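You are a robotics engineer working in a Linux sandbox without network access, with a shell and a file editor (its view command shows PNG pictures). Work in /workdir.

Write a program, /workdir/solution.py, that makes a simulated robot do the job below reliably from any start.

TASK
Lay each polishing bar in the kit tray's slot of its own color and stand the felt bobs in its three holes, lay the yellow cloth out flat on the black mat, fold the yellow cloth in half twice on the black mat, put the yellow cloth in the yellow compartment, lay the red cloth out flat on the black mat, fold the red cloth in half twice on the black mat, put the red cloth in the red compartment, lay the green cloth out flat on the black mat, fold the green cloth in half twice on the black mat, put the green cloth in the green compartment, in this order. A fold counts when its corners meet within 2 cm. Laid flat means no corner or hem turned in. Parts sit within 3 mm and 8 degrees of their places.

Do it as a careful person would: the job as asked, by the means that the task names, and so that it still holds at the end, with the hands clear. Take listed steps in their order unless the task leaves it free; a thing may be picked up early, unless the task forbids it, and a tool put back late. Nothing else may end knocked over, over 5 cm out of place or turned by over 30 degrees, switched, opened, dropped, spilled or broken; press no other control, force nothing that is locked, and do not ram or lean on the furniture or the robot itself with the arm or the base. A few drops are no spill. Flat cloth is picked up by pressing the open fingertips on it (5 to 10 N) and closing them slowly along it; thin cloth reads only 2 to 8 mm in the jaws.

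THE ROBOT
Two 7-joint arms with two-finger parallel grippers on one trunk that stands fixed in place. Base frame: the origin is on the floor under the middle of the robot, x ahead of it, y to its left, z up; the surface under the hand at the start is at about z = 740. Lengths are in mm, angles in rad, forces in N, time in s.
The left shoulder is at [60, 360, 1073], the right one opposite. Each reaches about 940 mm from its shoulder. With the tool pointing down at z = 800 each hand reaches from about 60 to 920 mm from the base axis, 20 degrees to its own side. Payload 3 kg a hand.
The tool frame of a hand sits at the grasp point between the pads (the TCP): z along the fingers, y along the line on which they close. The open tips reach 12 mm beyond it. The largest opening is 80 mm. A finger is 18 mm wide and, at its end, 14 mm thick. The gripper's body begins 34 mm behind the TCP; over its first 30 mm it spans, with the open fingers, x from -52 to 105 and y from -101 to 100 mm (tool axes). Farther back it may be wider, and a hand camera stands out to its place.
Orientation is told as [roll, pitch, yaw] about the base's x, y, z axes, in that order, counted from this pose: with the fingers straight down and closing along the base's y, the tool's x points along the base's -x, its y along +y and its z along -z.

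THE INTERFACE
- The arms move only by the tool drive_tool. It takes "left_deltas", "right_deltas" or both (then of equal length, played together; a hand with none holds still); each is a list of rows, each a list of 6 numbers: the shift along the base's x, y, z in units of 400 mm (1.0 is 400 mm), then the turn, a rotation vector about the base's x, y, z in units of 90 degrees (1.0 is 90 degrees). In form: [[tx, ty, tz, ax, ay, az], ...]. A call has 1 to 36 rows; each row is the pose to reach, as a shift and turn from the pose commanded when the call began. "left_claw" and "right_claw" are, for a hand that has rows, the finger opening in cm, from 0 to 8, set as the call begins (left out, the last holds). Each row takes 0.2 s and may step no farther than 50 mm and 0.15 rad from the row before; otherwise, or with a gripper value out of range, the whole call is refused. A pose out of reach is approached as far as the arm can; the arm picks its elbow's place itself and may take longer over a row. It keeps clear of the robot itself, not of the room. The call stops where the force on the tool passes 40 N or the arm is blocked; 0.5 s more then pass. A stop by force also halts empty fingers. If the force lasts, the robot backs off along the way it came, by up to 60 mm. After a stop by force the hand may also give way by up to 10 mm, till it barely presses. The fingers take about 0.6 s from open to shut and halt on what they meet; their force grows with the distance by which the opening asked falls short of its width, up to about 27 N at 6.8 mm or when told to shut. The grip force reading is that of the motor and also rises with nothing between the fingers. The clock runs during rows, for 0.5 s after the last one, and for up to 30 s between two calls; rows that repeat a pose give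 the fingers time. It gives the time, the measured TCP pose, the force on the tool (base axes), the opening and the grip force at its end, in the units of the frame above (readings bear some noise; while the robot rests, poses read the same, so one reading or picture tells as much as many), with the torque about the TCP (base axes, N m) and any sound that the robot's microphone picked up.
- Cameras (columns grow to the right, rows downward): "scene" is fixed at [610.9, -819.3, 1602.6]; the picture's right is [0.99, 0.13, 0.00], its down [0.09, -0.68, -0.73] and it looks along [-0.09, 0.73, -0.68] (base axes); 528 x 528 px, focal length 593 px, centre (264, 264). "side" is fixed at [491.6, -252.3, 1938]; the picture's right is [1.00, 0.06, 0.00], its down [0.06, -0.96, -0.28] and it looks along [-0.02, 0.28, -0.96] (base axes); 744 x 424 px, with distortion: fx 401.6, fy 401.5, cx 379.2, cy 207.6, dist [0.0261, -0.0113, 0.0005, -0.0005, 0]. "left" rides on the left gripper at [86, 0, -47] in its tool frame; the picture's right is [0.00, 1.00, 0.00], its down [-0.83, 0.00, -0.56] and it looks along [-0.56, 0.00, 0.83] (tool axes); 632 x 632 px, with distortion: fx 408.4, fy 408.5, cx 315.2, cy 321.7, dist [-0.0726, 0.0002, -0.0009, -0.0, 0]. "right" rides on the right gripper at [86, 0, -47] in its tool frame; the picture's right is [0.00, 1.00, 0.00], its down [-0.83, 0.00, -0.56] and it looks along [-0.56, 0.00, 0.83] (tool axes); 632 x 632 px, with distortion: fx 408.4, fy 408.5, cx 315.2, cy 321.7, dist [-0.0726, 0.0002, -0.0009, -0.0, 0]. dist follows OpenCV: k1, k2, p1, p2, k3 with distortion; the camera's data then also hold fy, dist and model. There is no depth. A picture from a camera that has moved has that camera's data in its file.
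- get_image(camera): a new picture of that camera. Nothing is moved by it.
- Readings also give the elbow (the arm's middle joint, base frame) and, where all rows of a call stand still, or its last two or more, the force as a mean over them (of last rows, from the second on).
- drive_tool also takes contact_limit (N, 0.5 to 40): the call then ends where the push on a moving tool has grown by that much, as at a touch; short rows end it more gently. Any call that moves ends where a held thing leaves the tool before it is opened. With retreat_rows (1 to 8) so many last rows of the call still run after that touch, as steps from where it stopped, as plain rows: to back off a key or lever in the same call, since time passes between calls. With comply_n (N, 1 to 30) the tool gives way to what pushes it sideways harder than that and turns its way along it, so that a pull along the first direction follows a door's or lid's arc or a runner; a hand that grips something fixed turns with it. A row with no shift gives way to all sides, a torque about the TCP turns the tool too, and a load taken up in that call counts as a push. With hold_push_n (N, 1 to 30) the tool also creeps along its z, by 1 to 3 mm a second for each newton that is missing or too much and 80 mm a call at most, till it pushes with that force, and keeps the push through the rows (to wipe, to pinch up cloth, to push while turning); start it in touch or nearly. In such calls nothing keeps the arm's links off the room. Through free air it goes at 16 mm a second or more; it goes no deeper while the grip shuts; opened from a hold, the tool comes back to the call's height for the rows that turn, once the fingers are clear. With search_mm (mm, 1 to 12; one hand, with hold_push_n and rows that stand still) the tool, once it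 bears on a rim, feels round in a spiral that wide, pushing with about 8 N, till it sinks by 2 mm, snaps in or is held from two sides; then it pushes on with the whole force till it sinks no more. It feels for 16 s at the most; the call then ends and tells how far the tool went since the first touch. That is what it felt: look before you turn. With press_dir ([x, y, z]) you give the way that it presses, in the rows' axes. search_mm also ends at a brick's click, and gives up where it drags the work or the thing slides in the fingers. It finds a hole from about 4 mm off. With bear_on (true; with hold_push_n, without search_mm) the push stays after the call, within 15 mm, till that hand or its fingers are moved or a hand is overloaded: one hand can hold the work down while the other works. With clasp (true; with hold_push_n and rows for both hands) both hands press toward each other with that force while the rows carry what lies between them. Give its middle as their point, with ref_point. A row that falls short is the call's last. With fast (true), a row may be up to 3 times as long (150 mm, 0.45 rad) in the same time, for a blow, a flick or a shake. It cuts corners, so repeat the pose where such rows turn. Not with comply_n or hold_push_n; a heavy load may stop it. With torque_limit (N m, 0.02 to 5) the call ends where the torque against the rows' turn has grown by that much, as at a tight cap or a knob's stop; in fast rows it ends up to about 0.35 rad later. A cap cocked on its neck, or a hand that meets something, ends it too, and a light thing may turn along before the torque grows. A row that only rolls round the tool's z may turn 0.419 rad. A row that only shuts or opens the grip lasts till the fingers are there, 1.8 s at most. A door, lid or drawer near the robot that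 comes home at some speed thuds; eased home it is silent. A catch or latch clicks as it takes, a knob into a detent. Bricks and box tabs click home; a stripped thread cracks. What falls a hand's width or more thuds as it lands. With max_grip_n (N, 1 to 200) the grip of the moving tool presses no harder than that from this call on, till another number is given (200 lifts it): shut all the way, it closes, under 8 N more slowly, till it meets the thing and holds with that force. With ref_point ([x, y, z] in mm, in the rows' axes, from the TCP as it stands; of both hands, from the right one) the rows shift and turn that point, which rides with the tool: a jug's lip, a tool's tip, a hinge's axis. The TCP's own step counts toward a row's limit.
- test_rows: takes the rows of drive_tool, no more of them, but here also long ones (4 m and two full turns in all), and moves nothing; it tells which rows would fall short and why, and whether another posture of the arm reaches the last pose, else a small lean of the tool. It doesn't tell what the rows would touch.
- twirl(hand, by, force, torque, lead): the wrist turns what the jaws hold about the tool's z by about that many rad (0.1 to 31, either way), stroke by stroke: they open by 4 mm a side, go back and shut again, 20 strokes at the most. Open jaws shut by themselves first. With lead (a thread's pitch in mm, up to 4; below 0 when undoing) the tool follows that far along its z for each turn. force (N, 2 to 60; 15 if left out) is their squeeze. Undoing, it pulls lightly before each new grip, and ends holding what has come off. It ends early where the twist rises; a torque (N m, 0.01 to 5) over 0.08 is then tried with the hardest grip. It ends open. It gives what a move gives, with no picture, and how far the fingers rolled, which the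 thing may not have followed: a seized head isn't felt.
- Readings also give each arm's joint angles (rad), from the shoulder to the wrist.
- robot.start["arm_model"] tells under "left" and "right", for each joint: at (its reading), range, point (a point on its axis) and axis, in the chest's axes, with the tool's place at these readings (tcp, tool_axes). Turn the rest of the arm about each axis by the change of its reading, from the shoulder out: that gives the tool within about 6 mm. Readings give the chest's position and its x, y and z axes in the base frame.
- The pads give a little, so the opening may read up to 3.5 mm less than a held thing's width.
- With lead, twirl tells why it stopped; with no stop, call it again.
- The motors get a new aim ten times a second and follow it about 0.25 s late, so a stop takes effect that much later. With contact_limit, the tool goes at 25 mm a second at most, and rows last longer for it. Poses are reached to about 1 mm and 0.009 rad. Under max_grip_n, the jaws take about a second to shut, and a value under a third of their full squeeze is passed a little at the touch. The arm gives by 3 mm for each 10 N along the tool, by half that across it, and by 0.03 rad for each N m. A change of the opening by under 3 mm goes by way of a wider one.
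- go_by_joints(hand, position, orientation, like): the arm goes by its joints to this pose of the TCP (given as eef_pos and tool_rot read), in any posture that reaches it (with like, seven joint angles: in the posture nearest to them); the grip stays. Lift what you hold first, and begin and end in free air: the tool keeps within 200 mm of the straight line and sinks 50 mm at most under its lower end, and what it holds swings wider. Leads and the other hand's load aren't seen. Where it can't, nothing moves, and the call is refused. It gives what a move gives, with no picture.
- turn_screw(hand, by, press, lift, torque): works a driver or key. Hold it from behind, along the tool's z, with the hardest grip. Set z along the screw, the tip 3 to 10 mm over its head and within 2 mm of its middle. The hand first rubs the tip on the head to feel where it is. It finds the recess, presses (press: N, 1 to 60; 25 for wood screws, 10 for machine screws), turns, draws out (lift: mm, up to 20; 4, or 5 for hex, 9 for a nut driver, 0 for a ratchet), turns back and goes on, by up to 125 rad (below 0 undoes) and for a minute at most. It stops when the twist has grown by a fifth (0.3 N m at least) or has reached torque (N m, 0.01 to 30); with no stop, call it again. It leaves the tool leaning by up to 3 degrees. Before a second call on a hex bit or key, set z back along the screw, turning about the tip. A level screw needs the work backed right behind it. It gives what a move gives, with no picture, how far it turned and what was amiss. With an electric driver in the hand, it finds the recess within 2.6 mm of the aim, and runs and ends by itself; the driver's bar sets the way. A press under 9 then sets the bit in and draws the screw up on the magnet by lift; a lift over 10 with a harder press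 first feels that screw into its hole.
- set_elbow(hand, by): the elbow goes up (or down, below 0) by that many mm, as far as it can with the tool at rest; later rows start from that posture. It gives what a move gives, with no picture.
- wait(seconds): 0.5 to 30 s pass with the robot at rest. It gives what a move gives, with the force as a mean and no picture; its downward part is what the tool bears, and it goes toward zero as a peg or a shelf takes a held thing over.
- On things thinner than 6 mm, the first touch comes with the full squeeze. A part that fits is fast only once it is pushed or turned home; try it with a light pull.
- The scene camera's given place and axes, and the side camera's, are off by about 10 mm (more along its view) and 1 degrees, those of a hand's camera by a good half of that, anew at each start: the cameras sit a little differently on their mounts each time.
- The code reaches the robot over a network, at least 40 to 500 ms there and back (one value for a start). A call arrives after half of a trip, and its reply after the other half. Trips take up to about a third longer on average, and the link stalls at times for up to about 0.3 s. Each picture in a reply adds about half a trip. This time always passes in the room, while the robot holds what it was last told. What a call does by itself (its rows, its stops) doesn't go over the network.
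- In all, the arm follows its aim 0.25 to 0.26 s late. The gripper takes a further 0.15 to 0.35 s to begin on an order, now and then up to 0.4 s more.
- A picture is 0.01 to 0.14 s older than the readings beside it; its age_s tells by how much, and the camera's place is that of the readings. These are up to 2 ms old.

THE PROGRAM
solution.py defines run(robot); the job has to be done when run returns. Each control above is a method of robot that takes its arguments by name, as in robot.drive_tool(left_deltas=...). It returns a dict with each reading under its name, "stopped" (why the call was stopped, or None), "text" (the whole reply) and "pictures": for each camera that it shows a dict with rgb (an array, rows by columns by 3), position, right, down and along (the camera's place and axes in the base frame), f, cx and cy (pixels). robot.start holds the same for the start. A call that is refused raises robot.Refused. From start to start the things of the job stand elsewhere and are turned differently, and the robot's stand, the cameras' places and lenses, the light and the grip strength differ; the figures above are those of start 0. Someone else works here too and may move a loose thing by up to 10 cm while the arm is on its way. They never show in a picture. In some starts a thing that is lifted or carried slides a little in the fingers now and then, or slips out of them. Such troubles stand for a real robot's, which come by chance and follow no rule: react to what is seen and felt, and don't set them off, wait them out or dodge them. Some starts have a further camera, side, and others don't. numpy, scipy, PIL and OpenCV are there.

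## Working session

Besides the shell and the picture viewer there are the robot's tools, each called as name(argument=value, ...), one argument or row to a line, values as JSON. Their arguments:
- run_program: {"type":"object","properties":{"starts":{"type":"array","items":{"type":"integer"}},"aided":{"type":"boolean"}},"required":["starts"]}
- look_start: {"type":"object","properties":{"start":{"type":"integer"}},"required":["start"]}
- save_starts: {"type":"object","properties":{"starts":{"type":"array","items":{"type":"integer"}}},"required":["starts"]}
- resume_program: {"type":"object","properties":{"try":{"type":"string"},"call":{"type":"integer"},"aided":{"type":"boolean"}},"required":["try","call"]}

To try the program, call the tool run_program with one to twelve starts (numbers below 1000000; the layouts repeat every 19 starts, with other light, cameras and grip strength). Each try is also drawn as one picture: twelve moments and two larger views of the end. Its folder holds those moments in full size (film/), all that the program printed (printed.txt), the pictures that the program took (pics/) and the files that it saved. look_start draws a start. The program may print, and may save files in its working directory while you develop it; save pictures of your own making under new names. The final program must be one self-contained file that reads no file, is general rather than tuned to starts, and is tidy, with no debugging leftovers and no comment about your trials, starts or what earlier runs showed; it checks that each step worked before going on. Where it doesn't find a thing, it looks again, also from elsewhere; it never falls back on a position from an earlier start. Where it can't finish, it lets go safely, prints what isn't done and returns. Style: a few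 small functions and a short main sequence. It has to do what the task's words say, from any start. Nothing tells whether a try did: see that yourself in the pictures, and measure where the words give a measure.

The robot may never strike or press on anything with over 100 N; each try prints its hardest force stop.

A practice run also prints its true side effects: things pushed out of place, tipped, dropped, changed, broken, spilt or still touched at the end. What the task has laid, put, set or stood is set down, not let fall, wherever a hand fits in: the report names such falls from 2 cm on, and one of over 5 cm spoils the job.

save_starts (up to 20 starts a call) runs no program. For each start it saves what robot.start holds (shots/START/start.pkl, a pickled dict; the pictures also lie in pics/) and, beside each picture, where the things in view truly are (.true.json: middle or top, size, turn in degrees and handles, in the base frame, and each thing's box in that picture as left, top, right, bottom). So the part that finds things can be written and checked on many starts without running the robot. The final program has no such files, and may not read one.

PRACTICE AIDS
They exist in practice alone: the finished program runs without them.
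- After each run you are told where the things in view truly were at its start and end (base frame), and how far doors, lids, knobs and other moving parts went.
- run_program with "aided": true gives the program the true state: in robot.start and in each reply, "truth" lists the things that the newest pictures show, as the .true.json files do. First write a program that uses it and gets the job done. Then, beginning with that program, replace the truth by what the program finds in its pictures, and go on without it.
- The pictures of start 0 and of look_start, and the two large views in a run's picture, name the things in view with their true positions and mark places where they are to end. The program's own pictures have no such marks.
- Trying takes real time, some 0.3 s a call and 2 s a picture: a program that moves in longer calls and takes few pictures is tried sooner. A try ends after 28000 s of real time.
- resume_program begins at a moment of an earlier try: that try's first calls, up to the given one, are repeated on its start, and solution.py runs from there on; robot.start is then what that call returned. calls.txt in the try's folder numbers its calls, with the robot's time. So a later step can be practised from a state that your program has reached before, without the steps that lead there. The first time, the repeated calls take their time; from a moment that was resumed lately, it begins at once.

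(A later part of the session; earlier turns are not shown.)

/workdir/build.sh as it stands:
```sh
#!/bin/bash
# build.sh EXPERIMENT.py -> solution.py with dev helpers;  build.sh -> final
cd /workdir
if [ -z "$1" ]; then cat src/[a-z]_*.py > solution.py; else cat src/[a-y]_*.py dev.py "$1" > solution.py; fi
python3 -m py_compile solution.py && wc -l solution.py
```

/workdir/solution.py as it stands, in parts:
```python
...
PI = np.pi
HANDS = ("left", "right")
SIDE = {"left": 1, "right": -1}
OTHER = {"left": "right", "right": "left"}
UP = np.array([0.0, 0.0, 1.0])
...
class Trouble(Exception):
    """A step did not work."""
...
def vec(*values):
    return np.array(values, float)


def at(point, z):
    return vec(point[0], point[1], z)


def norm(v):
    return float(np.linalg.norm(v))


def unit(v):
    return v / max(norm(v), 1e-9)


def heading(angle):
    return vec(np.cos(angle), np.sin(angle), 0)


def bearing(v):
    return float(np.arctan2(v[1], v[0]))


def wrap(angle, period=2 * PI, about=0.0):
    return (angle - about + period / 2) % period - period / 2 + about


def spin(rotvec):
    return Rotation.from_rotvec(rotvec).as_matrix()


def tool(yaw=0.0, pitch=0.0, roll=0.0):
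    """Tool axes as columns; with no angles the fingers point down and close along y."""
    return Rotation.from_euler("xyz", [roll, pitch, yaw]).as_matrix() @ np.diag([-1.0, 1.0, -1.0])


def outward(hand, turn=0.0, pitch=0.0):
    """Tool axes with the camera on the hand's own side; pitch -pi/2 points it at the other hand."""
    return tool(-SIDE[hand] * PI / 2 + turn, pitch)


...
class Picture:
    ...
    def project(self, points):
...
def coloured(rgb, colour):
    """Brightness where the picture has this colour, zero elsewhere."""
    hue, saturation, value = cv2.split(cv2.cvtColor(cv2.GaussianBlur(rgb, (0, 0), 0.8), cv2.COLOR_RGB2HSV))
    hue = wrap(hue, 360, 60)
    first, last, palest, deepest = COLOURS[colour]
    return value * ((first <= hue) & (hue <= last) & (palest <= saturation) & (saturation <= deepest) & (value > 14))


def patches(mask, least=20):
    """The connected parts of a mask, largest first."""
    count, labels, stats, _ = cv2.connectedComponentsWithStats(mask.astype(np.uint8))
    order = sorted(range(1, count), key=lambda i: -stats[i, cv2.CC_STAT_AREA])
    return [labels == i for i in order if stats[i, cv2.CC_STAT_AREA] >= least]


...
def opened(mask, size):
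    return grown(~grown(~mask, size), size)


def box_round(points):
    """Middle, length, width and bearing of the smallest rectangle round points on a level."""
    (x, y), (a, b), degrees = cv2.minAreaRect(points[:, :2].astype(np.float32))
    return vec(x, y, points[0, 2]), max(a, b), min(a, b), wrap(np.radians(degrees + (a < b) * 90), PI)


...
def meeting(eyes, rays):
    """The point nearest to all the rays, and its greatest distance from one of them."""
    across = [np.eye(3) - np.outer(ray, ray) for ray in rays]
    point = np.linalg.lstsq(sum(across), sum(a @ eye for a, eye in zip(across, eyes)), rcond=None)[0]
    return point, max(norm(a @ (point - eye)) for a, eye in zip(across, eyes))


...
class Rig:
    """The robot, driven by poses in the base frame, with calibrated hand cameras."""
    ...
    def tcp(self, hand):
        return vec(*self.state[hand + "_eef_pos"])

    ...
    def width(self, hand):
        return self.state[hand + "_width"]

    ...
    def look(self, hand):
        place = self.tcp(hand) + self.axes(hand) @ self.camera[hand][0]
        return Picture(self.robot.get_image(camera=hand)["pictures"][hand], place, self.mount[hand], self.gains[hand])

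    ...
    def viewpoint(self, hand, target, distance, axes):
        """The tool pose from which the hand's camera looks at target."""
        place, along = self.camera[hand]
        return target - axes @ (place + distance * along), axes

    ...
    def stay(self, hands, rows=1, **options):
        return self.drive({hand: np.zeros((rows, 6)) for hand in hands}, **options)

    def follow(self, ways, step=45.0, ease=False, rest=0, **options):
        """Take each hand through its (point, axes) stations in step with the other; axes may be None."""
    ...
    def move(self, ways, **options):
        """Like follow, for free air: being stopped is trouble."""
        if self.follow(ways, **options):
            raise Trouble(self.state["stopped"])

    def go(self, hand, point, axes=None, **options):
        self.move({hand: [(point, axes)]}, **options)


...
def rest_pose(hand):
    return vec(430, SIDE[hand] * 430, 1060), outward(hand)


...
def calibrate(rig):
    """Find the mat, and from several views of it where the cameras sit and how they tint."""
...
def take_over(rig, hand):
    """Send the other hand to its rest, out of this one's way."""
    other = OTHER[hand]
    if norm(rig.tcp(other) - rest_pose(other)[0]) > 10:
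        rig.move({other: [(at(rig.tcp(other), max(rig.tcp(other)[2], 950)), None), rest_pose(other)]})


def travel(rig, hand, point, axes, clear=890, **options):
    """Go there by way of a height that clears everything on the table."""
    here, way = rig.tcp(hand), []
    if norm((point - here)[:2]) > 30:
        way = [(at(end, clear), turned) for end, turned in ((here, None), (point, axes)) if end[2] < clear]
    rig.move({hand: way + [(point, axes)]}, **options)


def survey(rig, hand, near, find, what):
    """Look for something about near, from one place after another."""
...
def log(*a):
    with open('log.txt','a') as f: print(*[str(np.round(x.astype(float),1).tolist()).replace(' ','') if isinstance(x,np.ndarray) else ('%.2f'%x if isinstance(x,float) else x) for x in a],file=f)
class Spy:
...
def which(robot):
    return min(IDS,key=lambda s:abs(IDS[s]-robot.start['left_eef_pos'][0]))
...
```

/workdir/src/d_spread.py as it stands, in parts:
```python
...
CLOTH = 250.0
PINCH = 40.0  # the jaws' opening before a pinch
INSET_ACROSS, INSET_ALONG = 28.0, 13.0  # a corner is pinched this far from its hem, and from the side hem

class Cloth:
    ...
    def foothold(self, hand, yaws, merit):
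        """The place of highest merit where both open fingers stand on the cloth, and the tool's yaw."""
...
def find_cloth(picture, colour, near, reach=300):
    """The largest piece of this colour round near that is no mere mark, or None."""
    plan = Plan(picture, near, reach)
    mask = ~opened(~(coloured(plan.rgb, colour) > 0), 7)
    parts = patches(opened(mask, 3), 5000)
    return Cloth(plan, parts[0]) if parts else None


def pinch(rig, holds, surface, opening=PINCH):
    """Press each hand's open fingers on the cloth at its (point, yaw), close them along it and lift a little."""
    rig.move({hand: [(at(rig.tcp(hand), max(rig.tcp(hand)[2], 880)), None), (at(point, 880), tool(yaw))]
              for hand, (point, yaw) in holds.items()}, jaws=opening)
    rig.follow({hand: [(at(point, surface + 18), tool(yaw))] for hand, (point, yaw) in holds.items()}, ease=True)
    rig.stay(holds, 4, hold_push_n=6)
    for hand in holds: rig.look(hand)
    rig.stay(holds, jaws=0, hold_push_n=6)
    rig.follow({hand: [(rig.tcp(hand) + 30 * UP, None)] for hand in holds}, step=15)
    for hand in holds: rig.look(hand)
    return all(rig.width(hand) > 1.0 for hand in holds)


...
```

View /workdir/tmp/m.png

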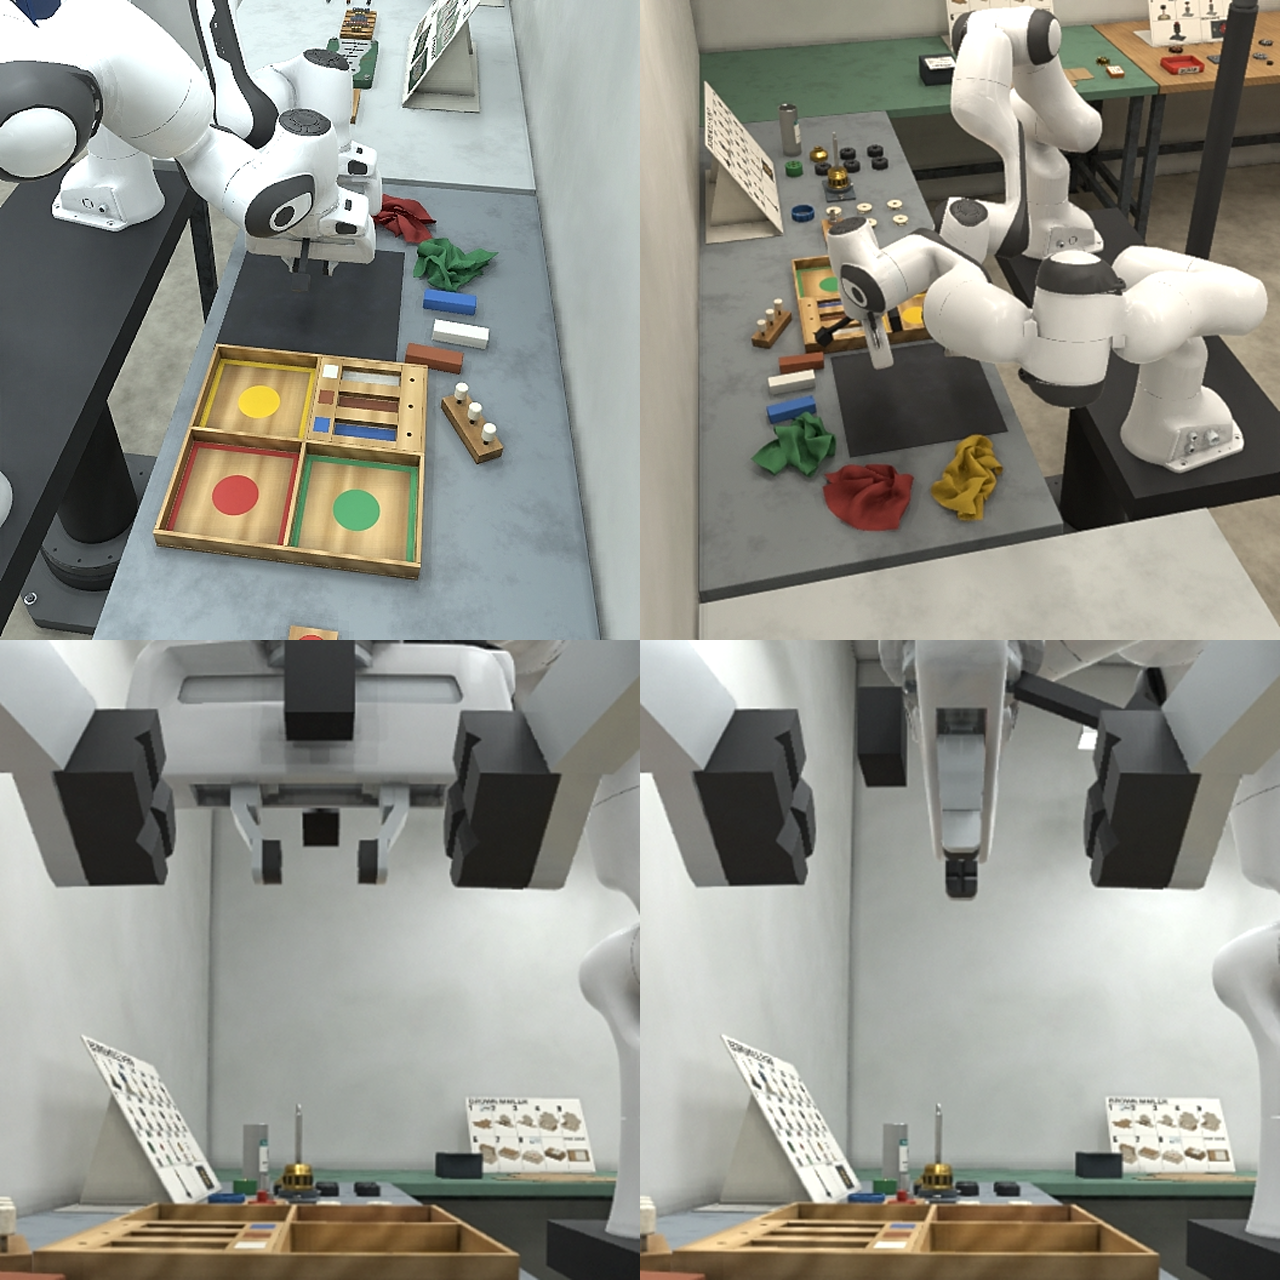

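```bash
cd /workdir; python3 - <<'E'
s=open('src/d_spread.py').read()
i=s.index('def pinch(rig')
s=s[:i]
s=s.replace("INSET_ACROSS, INSET_ALONG","HANG_HEIGHT = 530.0  # above the mat\nINSET_ACROSS, INSET_ALONG",1)
s+='''def pair(middle, yaw, span, lean=0.0):
    """Poses of the two hands side by side, closing along yaw, leaning away from each other."""
    return {hand: (middle + SIDE[hand] * span / 2 * heading(yaw + PI / 2), outward(hand, yaw, -lean)) for hand in HANDS}


def pinch(rig, holds, surface, opening=PINCH, force=6, slow=False):
    """Press each hand's open fingers on the cloth at its (point, axes), close them along it and lift a little."""
    rig.move({hand: [(at(rig.tcp(hand), max(rig.tcp(hand)[2], surface + 90)), None), (at(point, surface + 90), axes)]
              for hand, (point, axes) in holds.items()}, jaws=opening, rest=1)
    rig.move({hand: [(at(point, surface + 18), axes)] for hand, (point, axes) in holds.items()}, step=25, rest=1)
    for _ in range(3):
        if not rig.stay(holds, 4, hold_push_n=force):
            break
    if slow:
        rig.stay(holds, jaws=0, hold_push_n=force, max_grip_n=5)
        rig.stay(holds, jaws=0, max_grip_n=200)
    elif rig.stay(holds, jaws=0, hold_push_n=force):
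        rig.stay(holds, jaws=0)
    rig.follow({hand: [(rig.tcp(hand) + 35 * UP, None)] for hand in holds}, step=15)
    for hand in holds: rig.look(hand)
    return all(rig.width(hand) > 1.0 for hand in holds)


def let_go(rig, hands, sweep=np.zeros(3)):
    """Open the fingers, brush the pinched ridge over, and lift the hands."""
    rig.stay(hands, jaws=PINCH)
    rig.move({hand: [(rig.tcp(hand) + sweep, None), (rig.tcp(hand) + 1.3 * sweep + 20 * UP, None),
                     (rig.tcp(hand) + 1.3 * sweep + 90 * UP, None)] for hand in hands}, step=20)


def lay(rig, end, yaw, forward, span, depth, lean=0.0):
    """Let the cloth hang that deep between the hands, then lay it down while they go forward along yaw to end."""
    ahead = forward * heading(yaw)
    stations = [pair(end - back * ahead + up * UP, yaw, span, lean)
                for back, up in ((depth + 20, depth + 70), (depth, depth), (30, 48), (0, 18))]
    lift = {hand: [(at(rig.tcp(hand), max(rig.tcp(hand)[2], end[2] + 0.8 * depth)), None)] for hand in HANDS}
    rig.move({hand: lift[hand] + [stations[0][hand]] for hand in HANDS}, step=35, ease=True, rest=2)
    for hand in HANDS: rig.look(hand)
    rig.move({hand: [station[hand] for station in stations[1:]] for hand in HANDS}, step=20, ease=True)
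    return ahead


def watching(hand, apex, turn):
    """The pose from which a hand's camera looks level at a cloth that hangs from apex."""
    axes = outward(hand, -SIDE[hand] * turn, 0.6 - PI / 2)
    return apex - 300 * (unit(at(axes[:, 2], 0)) + UP), axes


def tip_rays(picture, colour, apex):
    """Rays to the three lowest tips in the outline of the cloth that hangs from apex."""
    parts = patches(opened(coloured(picture.rgb, colour) > 0, 3), 400)
    if not parts:
        raise Trouble("no cloth hangs from the hand")
    axis = picture.project(apex - np.outer(np.arange(40, 260, 20), UP))
    rays = picture.rays(min(map(outline, parts), key=lambda edge: cdist(axis, edge).min(axis=1).mean()))
    facing = unit(at(apex - picture.eye, 0))
    drop = -rays[:, 2] * ((apex - picture.eye) @ facing) / (rays @ facing)
    rays, drop = np.roll(rays, -drop.argmin(), axis=0), gaussian_filter1d(np.roll(drop, -drop.argmin()), 2)
    return rays[sorted(find_peaks(drop, prominence=2)[0], key=lambda i: -drop[i])[:3]]


def lowest_tip(rig, holder, colour):
    """The lowest tip of the hanging cloth on which three pictures from the free hand agree."""
    free, apex, pictures = OTHER[holder], rig.tcp(holder), []
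    for turn in (0.45, -0.3, 0.07):
        rig.go(free, *watching(free, apex, turn), jaws=80, rest=1)
        pictures.append(rig.look(free))
    eyes = [picture.eye for picture in pictures]
    tips = [meeting(eyes, rays) for rays in product(*(tip_rays(picture, colour, apex) for picture in pictures))]
    tips = [(point, miss) for point, miss in tips if norm((point - apex)[:2]) < 150 and norm(point - apex) < 370]
    if not tips:
        raise Trouble("the hanging cloth shows no tip")
    return min(tips, key=lambda tip: tip[0][2] + 6 * tip[1])[0]


def catch(rig, holder, colour, hem=False):
    """Take the lowest tip of the hanging cloth, or the hem beside it, with the free hand."""
    free, apex = OTHER[holder], rig.tcp(holder)
    aside, level = vec(0, SIDE[free], 0), outward(free, 0, -PI / 2)
    for _ in range(3):
        tip = lowest_tip(rig, holder, colour)
        log('TIP', tip - apex)
        goal = tip + 12 * UP
        if hem:
            now = wrap(rig.state[holder + "_tool_rot"][2] + SIDE[holder] * PI / 2)
            turn = wrap(now - bearing(tip - apex), PI) - now
            rig.go(holder, apex, spin(turn * UP) @ rig.axes(holder), ease=True)
            radial = at(spin(turn * UP) @ (tip - apex), 0)
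            goal = at(apex + radial - 15 * unit(radial), tip[2] + 55) + 36 * aside
        rig.go(free, goal + 110 * aside, level, jaws=70, rest=1)
        rig.go(free, goal, step=35)
        rig.stay([free], jaws=0)
        rig.look(free)
        if rig.width(free) > 0.6:
            return norm(goal - apex)
        rig.go(free, goal + 110 * aside, jaws=70)
    raise Trouble("the fingers missed the hanging cloth")


def hand_over(rig, apex, length):
    """Bring the corner in the right hand up to apex and let the left hand go."""
    slack = np.clip(0.7 * length, 150, 200)
    rig.move({"right": [(apex + vec(0, -90, -220), outward("right", 0, -0.8)), (apex + vec(0, -20, -110), outward("right"))],
              "left": [(apex + vec(0, slack - 120, -80), None), (apex + vec(0, slack - 20, -150), outward("left", 0, -0.7))]},
             ease=True)
    rig.stay(["left"], jaws=70)
    rig.move({"right": [(apex, outward("right"))], "left": [watching("left", apex, 0.45)]}, ease=True)


def view_mat(rig, hand, mat, colour):
    travel(rig, hand, *rig.viewpoint(hand, mat, 400, outward(hand, SIDE[hand] * 0.6, 0.3)), jaws=80, rest=1)
    cloth = find_cloth(rig.look(hand), colour, mat + 2 * UP)
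    if not cloth:
        raise Trouble("the cloth is not on the mat")
    log('CLOTH area %.2f' % (cloth.area / CLOTH ** 2), *box_round(cloth.edge), [round(h[0]) for h in cloth.hems()])
    return cloth


def corner_hold(cloth, hand, corner, other, across=INSET_ACROSS, along=INSET_ALONG):
    """Where and how a hand pinches this end of a hem."""
    hem = unit(other - corner)
    inward = np.cross(UP, hem) * np.sign(np.cross(UP, hem) @ (cloth.middle - corner))
    return corner + across * inward + along * hem, outward(hand, wrap(bearing(inward), PI))


def open_up(rig, mat, colour, cloth, hem):
    """Pick the cloth up anyhow, find two neighbouring corners and lay it down by them."""
    point, yaw = cloth.foothold("left", np.linspace(-1.2, 0.9, 8), lambda p: np.linalg.norm(p - cloth.middle, axis=1))
    take_over(rig, "left")
    if not pinch(rig, {"left": (point, tool(yaw))}, mat[2]):
        raise Trouble("the fingers missed the cloth")
    apex = mat + vec(-10, -30, HANG_HEIGHT)
    rig.move({"left": [(at(point, mat[2] + 340), None), (apex, outward("left"))], "right": [watching("right", apex, 0.45)]},
             ease=True)
    hand_over(rig, apex, catch(rig, "left", colour))
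    span = catch(rig, "right", colour, hem) + 15
    log('SPAN', span)
    middle = mat + vec(100, span / 2 - 125, 330)
    rig.move({hand: [pose] for hand, pose in pair(middle, 0, span).items()}, ease=True)
    let_go(rig, ["left"], 20 * lay(rig, at(middle, mat[2]) - vec(200, 0, 0), 0, -1, span, 190))
    cloth, held = view_mat(rig, "left", mat, colour), at(rig.tcp("right"), mat[2] + 2)
    corner = max(cloth.edge, key=lambda p: p[0] - 0.5 * abs(norm(p - held) - 235))
    log('NEXT', norm(corner - held))
    if not pinch(rig, {"left": corner_hold(cloth, "left", corner, held, 30, 22)}, mat[2]):
        raise Trouble("the fingers missed the corner")
    let_go(rig, HANDS, 25 * lay(rig, mat + vec(80, 0, 0), 0, 1, 218, 215))
'''
open('src/d_spread.py','w').write(s)
E
cat > exp/e5.py <<'E'
def top_view(rig,mat,colour,hand='right'):
    take_over(rig,hand); return view_mat(rig,hand,mat,colour)
def is_flat(c):
    h=c.hems(); return len(h)==4 and h[-1][0]<32 and c.area>.90*CLOTH**2
def drop(rig,mat):
    held=[h for h in HANDS if rig.width(h)<15]
    if held:
        rig.follow({h:[(at(mat,rig.tcp(h)[2])+vec(0,SIDE[h]*110,0),outward(h)),(mat+vec(0,SIDE[h]*110,60),None)] if h in held else [rest_pose(h)] for h in HANDS}); let_go(rig,held)
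def spread(rig,mat,colour,w):
    near=at(mat+vec(90,200,0),mat[2]+10)
    cloth=survey(rig,'left',near,lambda p:find_cloth(p,colour,near),'cloth')
    for k in range(5):
        try:
            hems=[h for h in cloth.hems() if h[0]<35 and abs(unit(h[1]-h[2])[1])>.6]
            if hems and k and cloth.area>.6*CLOTH**2:
                right,left=sorted(hems[0][1:],key=lambda e:e[1])
                fw=np.sign((left+right)[0]/2-cloth.middle[0])
                if not pinch(rig,{'left':corner_hold(cloth,'left',left,right),'right':corner_hold(cloth,'right',right,left)},mat[2]): raise Trouble('missed')
                let_go(rig,HANDS,(25,40)[w//2%2]*lay(rig,mat+vec(fw*80,0,0),0,fw,CLOTH-2*INSET_ALONG,202))
            else: open_up(rig,mat,colour,cloth,w%2)
        except Trouble as e: log('TROUBLE',e); drop(rig,mat)
        cloth=top_view(rig,mat,colour)
        if is_flat(cloth): log('FLAT',k); return cloth
    if cloth.area>.8*CLOTH**2: return cloth
    raise Trouble('not flat')
def fold1(rig,mat,colour,cloth,w):
    mid,L,W,yaw=box_round(cloth.edge); yaw=wrap(yaw,PI/2); v=heading(yaw+PI/2)
    hems=[h for h in cloth.hems() if abs(unit(h[1]-h[2])@v)<.5]
    if len(hems)==2:
        r,l=sorted([(h[1]+h[2])/2 for h in hems],key=lambda p:p[1]); mid=(l+r)/2; yaw=bearing(l-r)-PI/2; v=heading(yaw+PI/2)
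    sec=(cloth.edge[np.abs((cloth.edge-mid)@heading(yaw))<25]-mid)@v; lo,hi=np.median(sec[sec<0]),np.median(sec[sec>0])
    mid=mid+v*(lo+hi)/2
    if not pinch(rig,pair(mid,yaw,hi-lo-26),mat[2]): raise Trouble('missed fold1')
    y=-1.3
    let_go(rig,HANDS,25*lay(rig,mat-35*heading(y),y,-1,224,105,.15))
def restore(rig,mat):
    rig.follow({h:[(at(rig.tcp(h),mat[2]+17),None)] for h in HANDS},step=15)
    rig.stay(HANDS,3,hold_push_n=3); rig.stay(HANDS,jaws=OPEN[0],hold_push_n=3)
    rig.follow({h:[(rig.tcp(h)+60*UP,None)] for h in HANDS},step=25)
OPEN=[40]
def rolled(holds,yaw,a): return {h:(p,spin(a*heading(yaw+PI/2))@ax) for h,(p,ax) in holds.items()}
def tests(rig,mat,colour,cloth,w):
    mid,L,W,yaw=box_round(cloth.edge); u=heading(yaw)
    force=(6,10,16)[w%3]; OPEN[0]=op=(40,70)[w//3%2]; slow=w//6%2
    def T(name,holds,**k):
        pinch(rig,holds,mat[2],**k); log('TEST',name,k,[rig.width(h) for h in HANDS]); restore(rig,mat)
    T('mid',pair(mid,yaw,W-26,.15),opening=op,force=force,slow=slow)
    T('mid edge',pair(mid,yaw,W-6,.15),opening=op,force=force,slow=not slow)
    OPEN[0]=40
    for s,roll in((-1,0),(1,.07)):
        across=(0,10)[w//3%2]
        T('scoop %d roll %.2f'%(across,roll),rolled(pair(mid+s*u*(L/2-across),yaw,W-26,.15),yaw,s*roll),force=force,slow=slow)
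def fold2(rig,mat,colour,cloth,w):
    mid,L,W,yaw=box_round(cloth.edge)
    pinch(rig,pair(mid,yaw,W-26,.15),mat[2],force=(6,10,16)[w%3],opening=50); log('TEST fold2',[rig.width(h) for h in HANDS])
    let_go(rig,HANDS,25*lay(rig,mat-vec(35,0,0),0,-1,99,105,.15))
def stow(rig,mat,colour,cloth,w):
    mid,L,W,yaw=box_round(cloth.edge); yaw=wrap(yaw,PI/2); u=heading(yaw); back=((cloth.edge-mid)@u).min()
    across=(0,10)[w//3%2]
    if w%2:
        pinch(rig,pair(mid+u*(back+across),yaw,96,.15),mat[2],force=8); log('TEST stow2',[rig.width(h) for h in HANDS])
        let_go(rig,HANDS,20*lay(rig,mat-vec(35,0,0),0,-1,96,105,.15))
    else:
        take_over(rig,'right'); p=mid+u*(back+across)
        pinch(rig,{'right':(p,outward('right',yaw))},mat[2],force=8); log('TEST stow1',rig.width('right'))
        rig.move({'right':[(at(p,900),None),(mat+vec(90,0,220),outward('right'))],'left':[watching('left',mat+vec(90,0,470),.9)]},step=30,ease=True); rig.look('left')
        rig.move({'left':[rest_pose('left')]})
        rig.move({'right':[(mat+vec(70,0,105),None),(mat+vec(-5,0,48),None),(mat+vec(-35,0,20),None)]},step=20,ease=True); let_go(rig,['right'],vec(-20,0,0))
def run(robot):
    robot=Spy(robot); rig=Rig(robot); w=which(robot); log('layout',w)
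    colour=('yellow','red','green','yellow')[(w+w//4)%4]
    try:
        mat,yaw=calibrate(rig); log('mat',mat,np.degrees(yaw)); mat[2]+=.8
        cloth=spread(rig,mat,colour,w)
        fold1(rig,mat,colour,cloth,w); cloth=top_view(rig,mat,colour)
        tests(rig,mat,colour,cloth,w); cloth=top_view(rig,mat,colour)
        fold2(rig,mat,colour,cloth,w); cloth=top_view(rig,mat,colour)
        stow(rig,mat,colour,cloth,w); top_view(rig,mat,colour)
    except Exception: log(traceback.format_exc())
E
./build.sh exp/e5.py; python3 -m pyflakes solution.py 2>/dev/null | head
```

```text
821 solution.py
```

```bash
cd /workdir; sed -i 's/outward(hand, SIDE\[hand\] \* 0.6, 0.3)/outward(hand, 0, 0.3)/' src/d_spread.py; ./build.sh exp/e5.py
```

```text
821 solution.py
```

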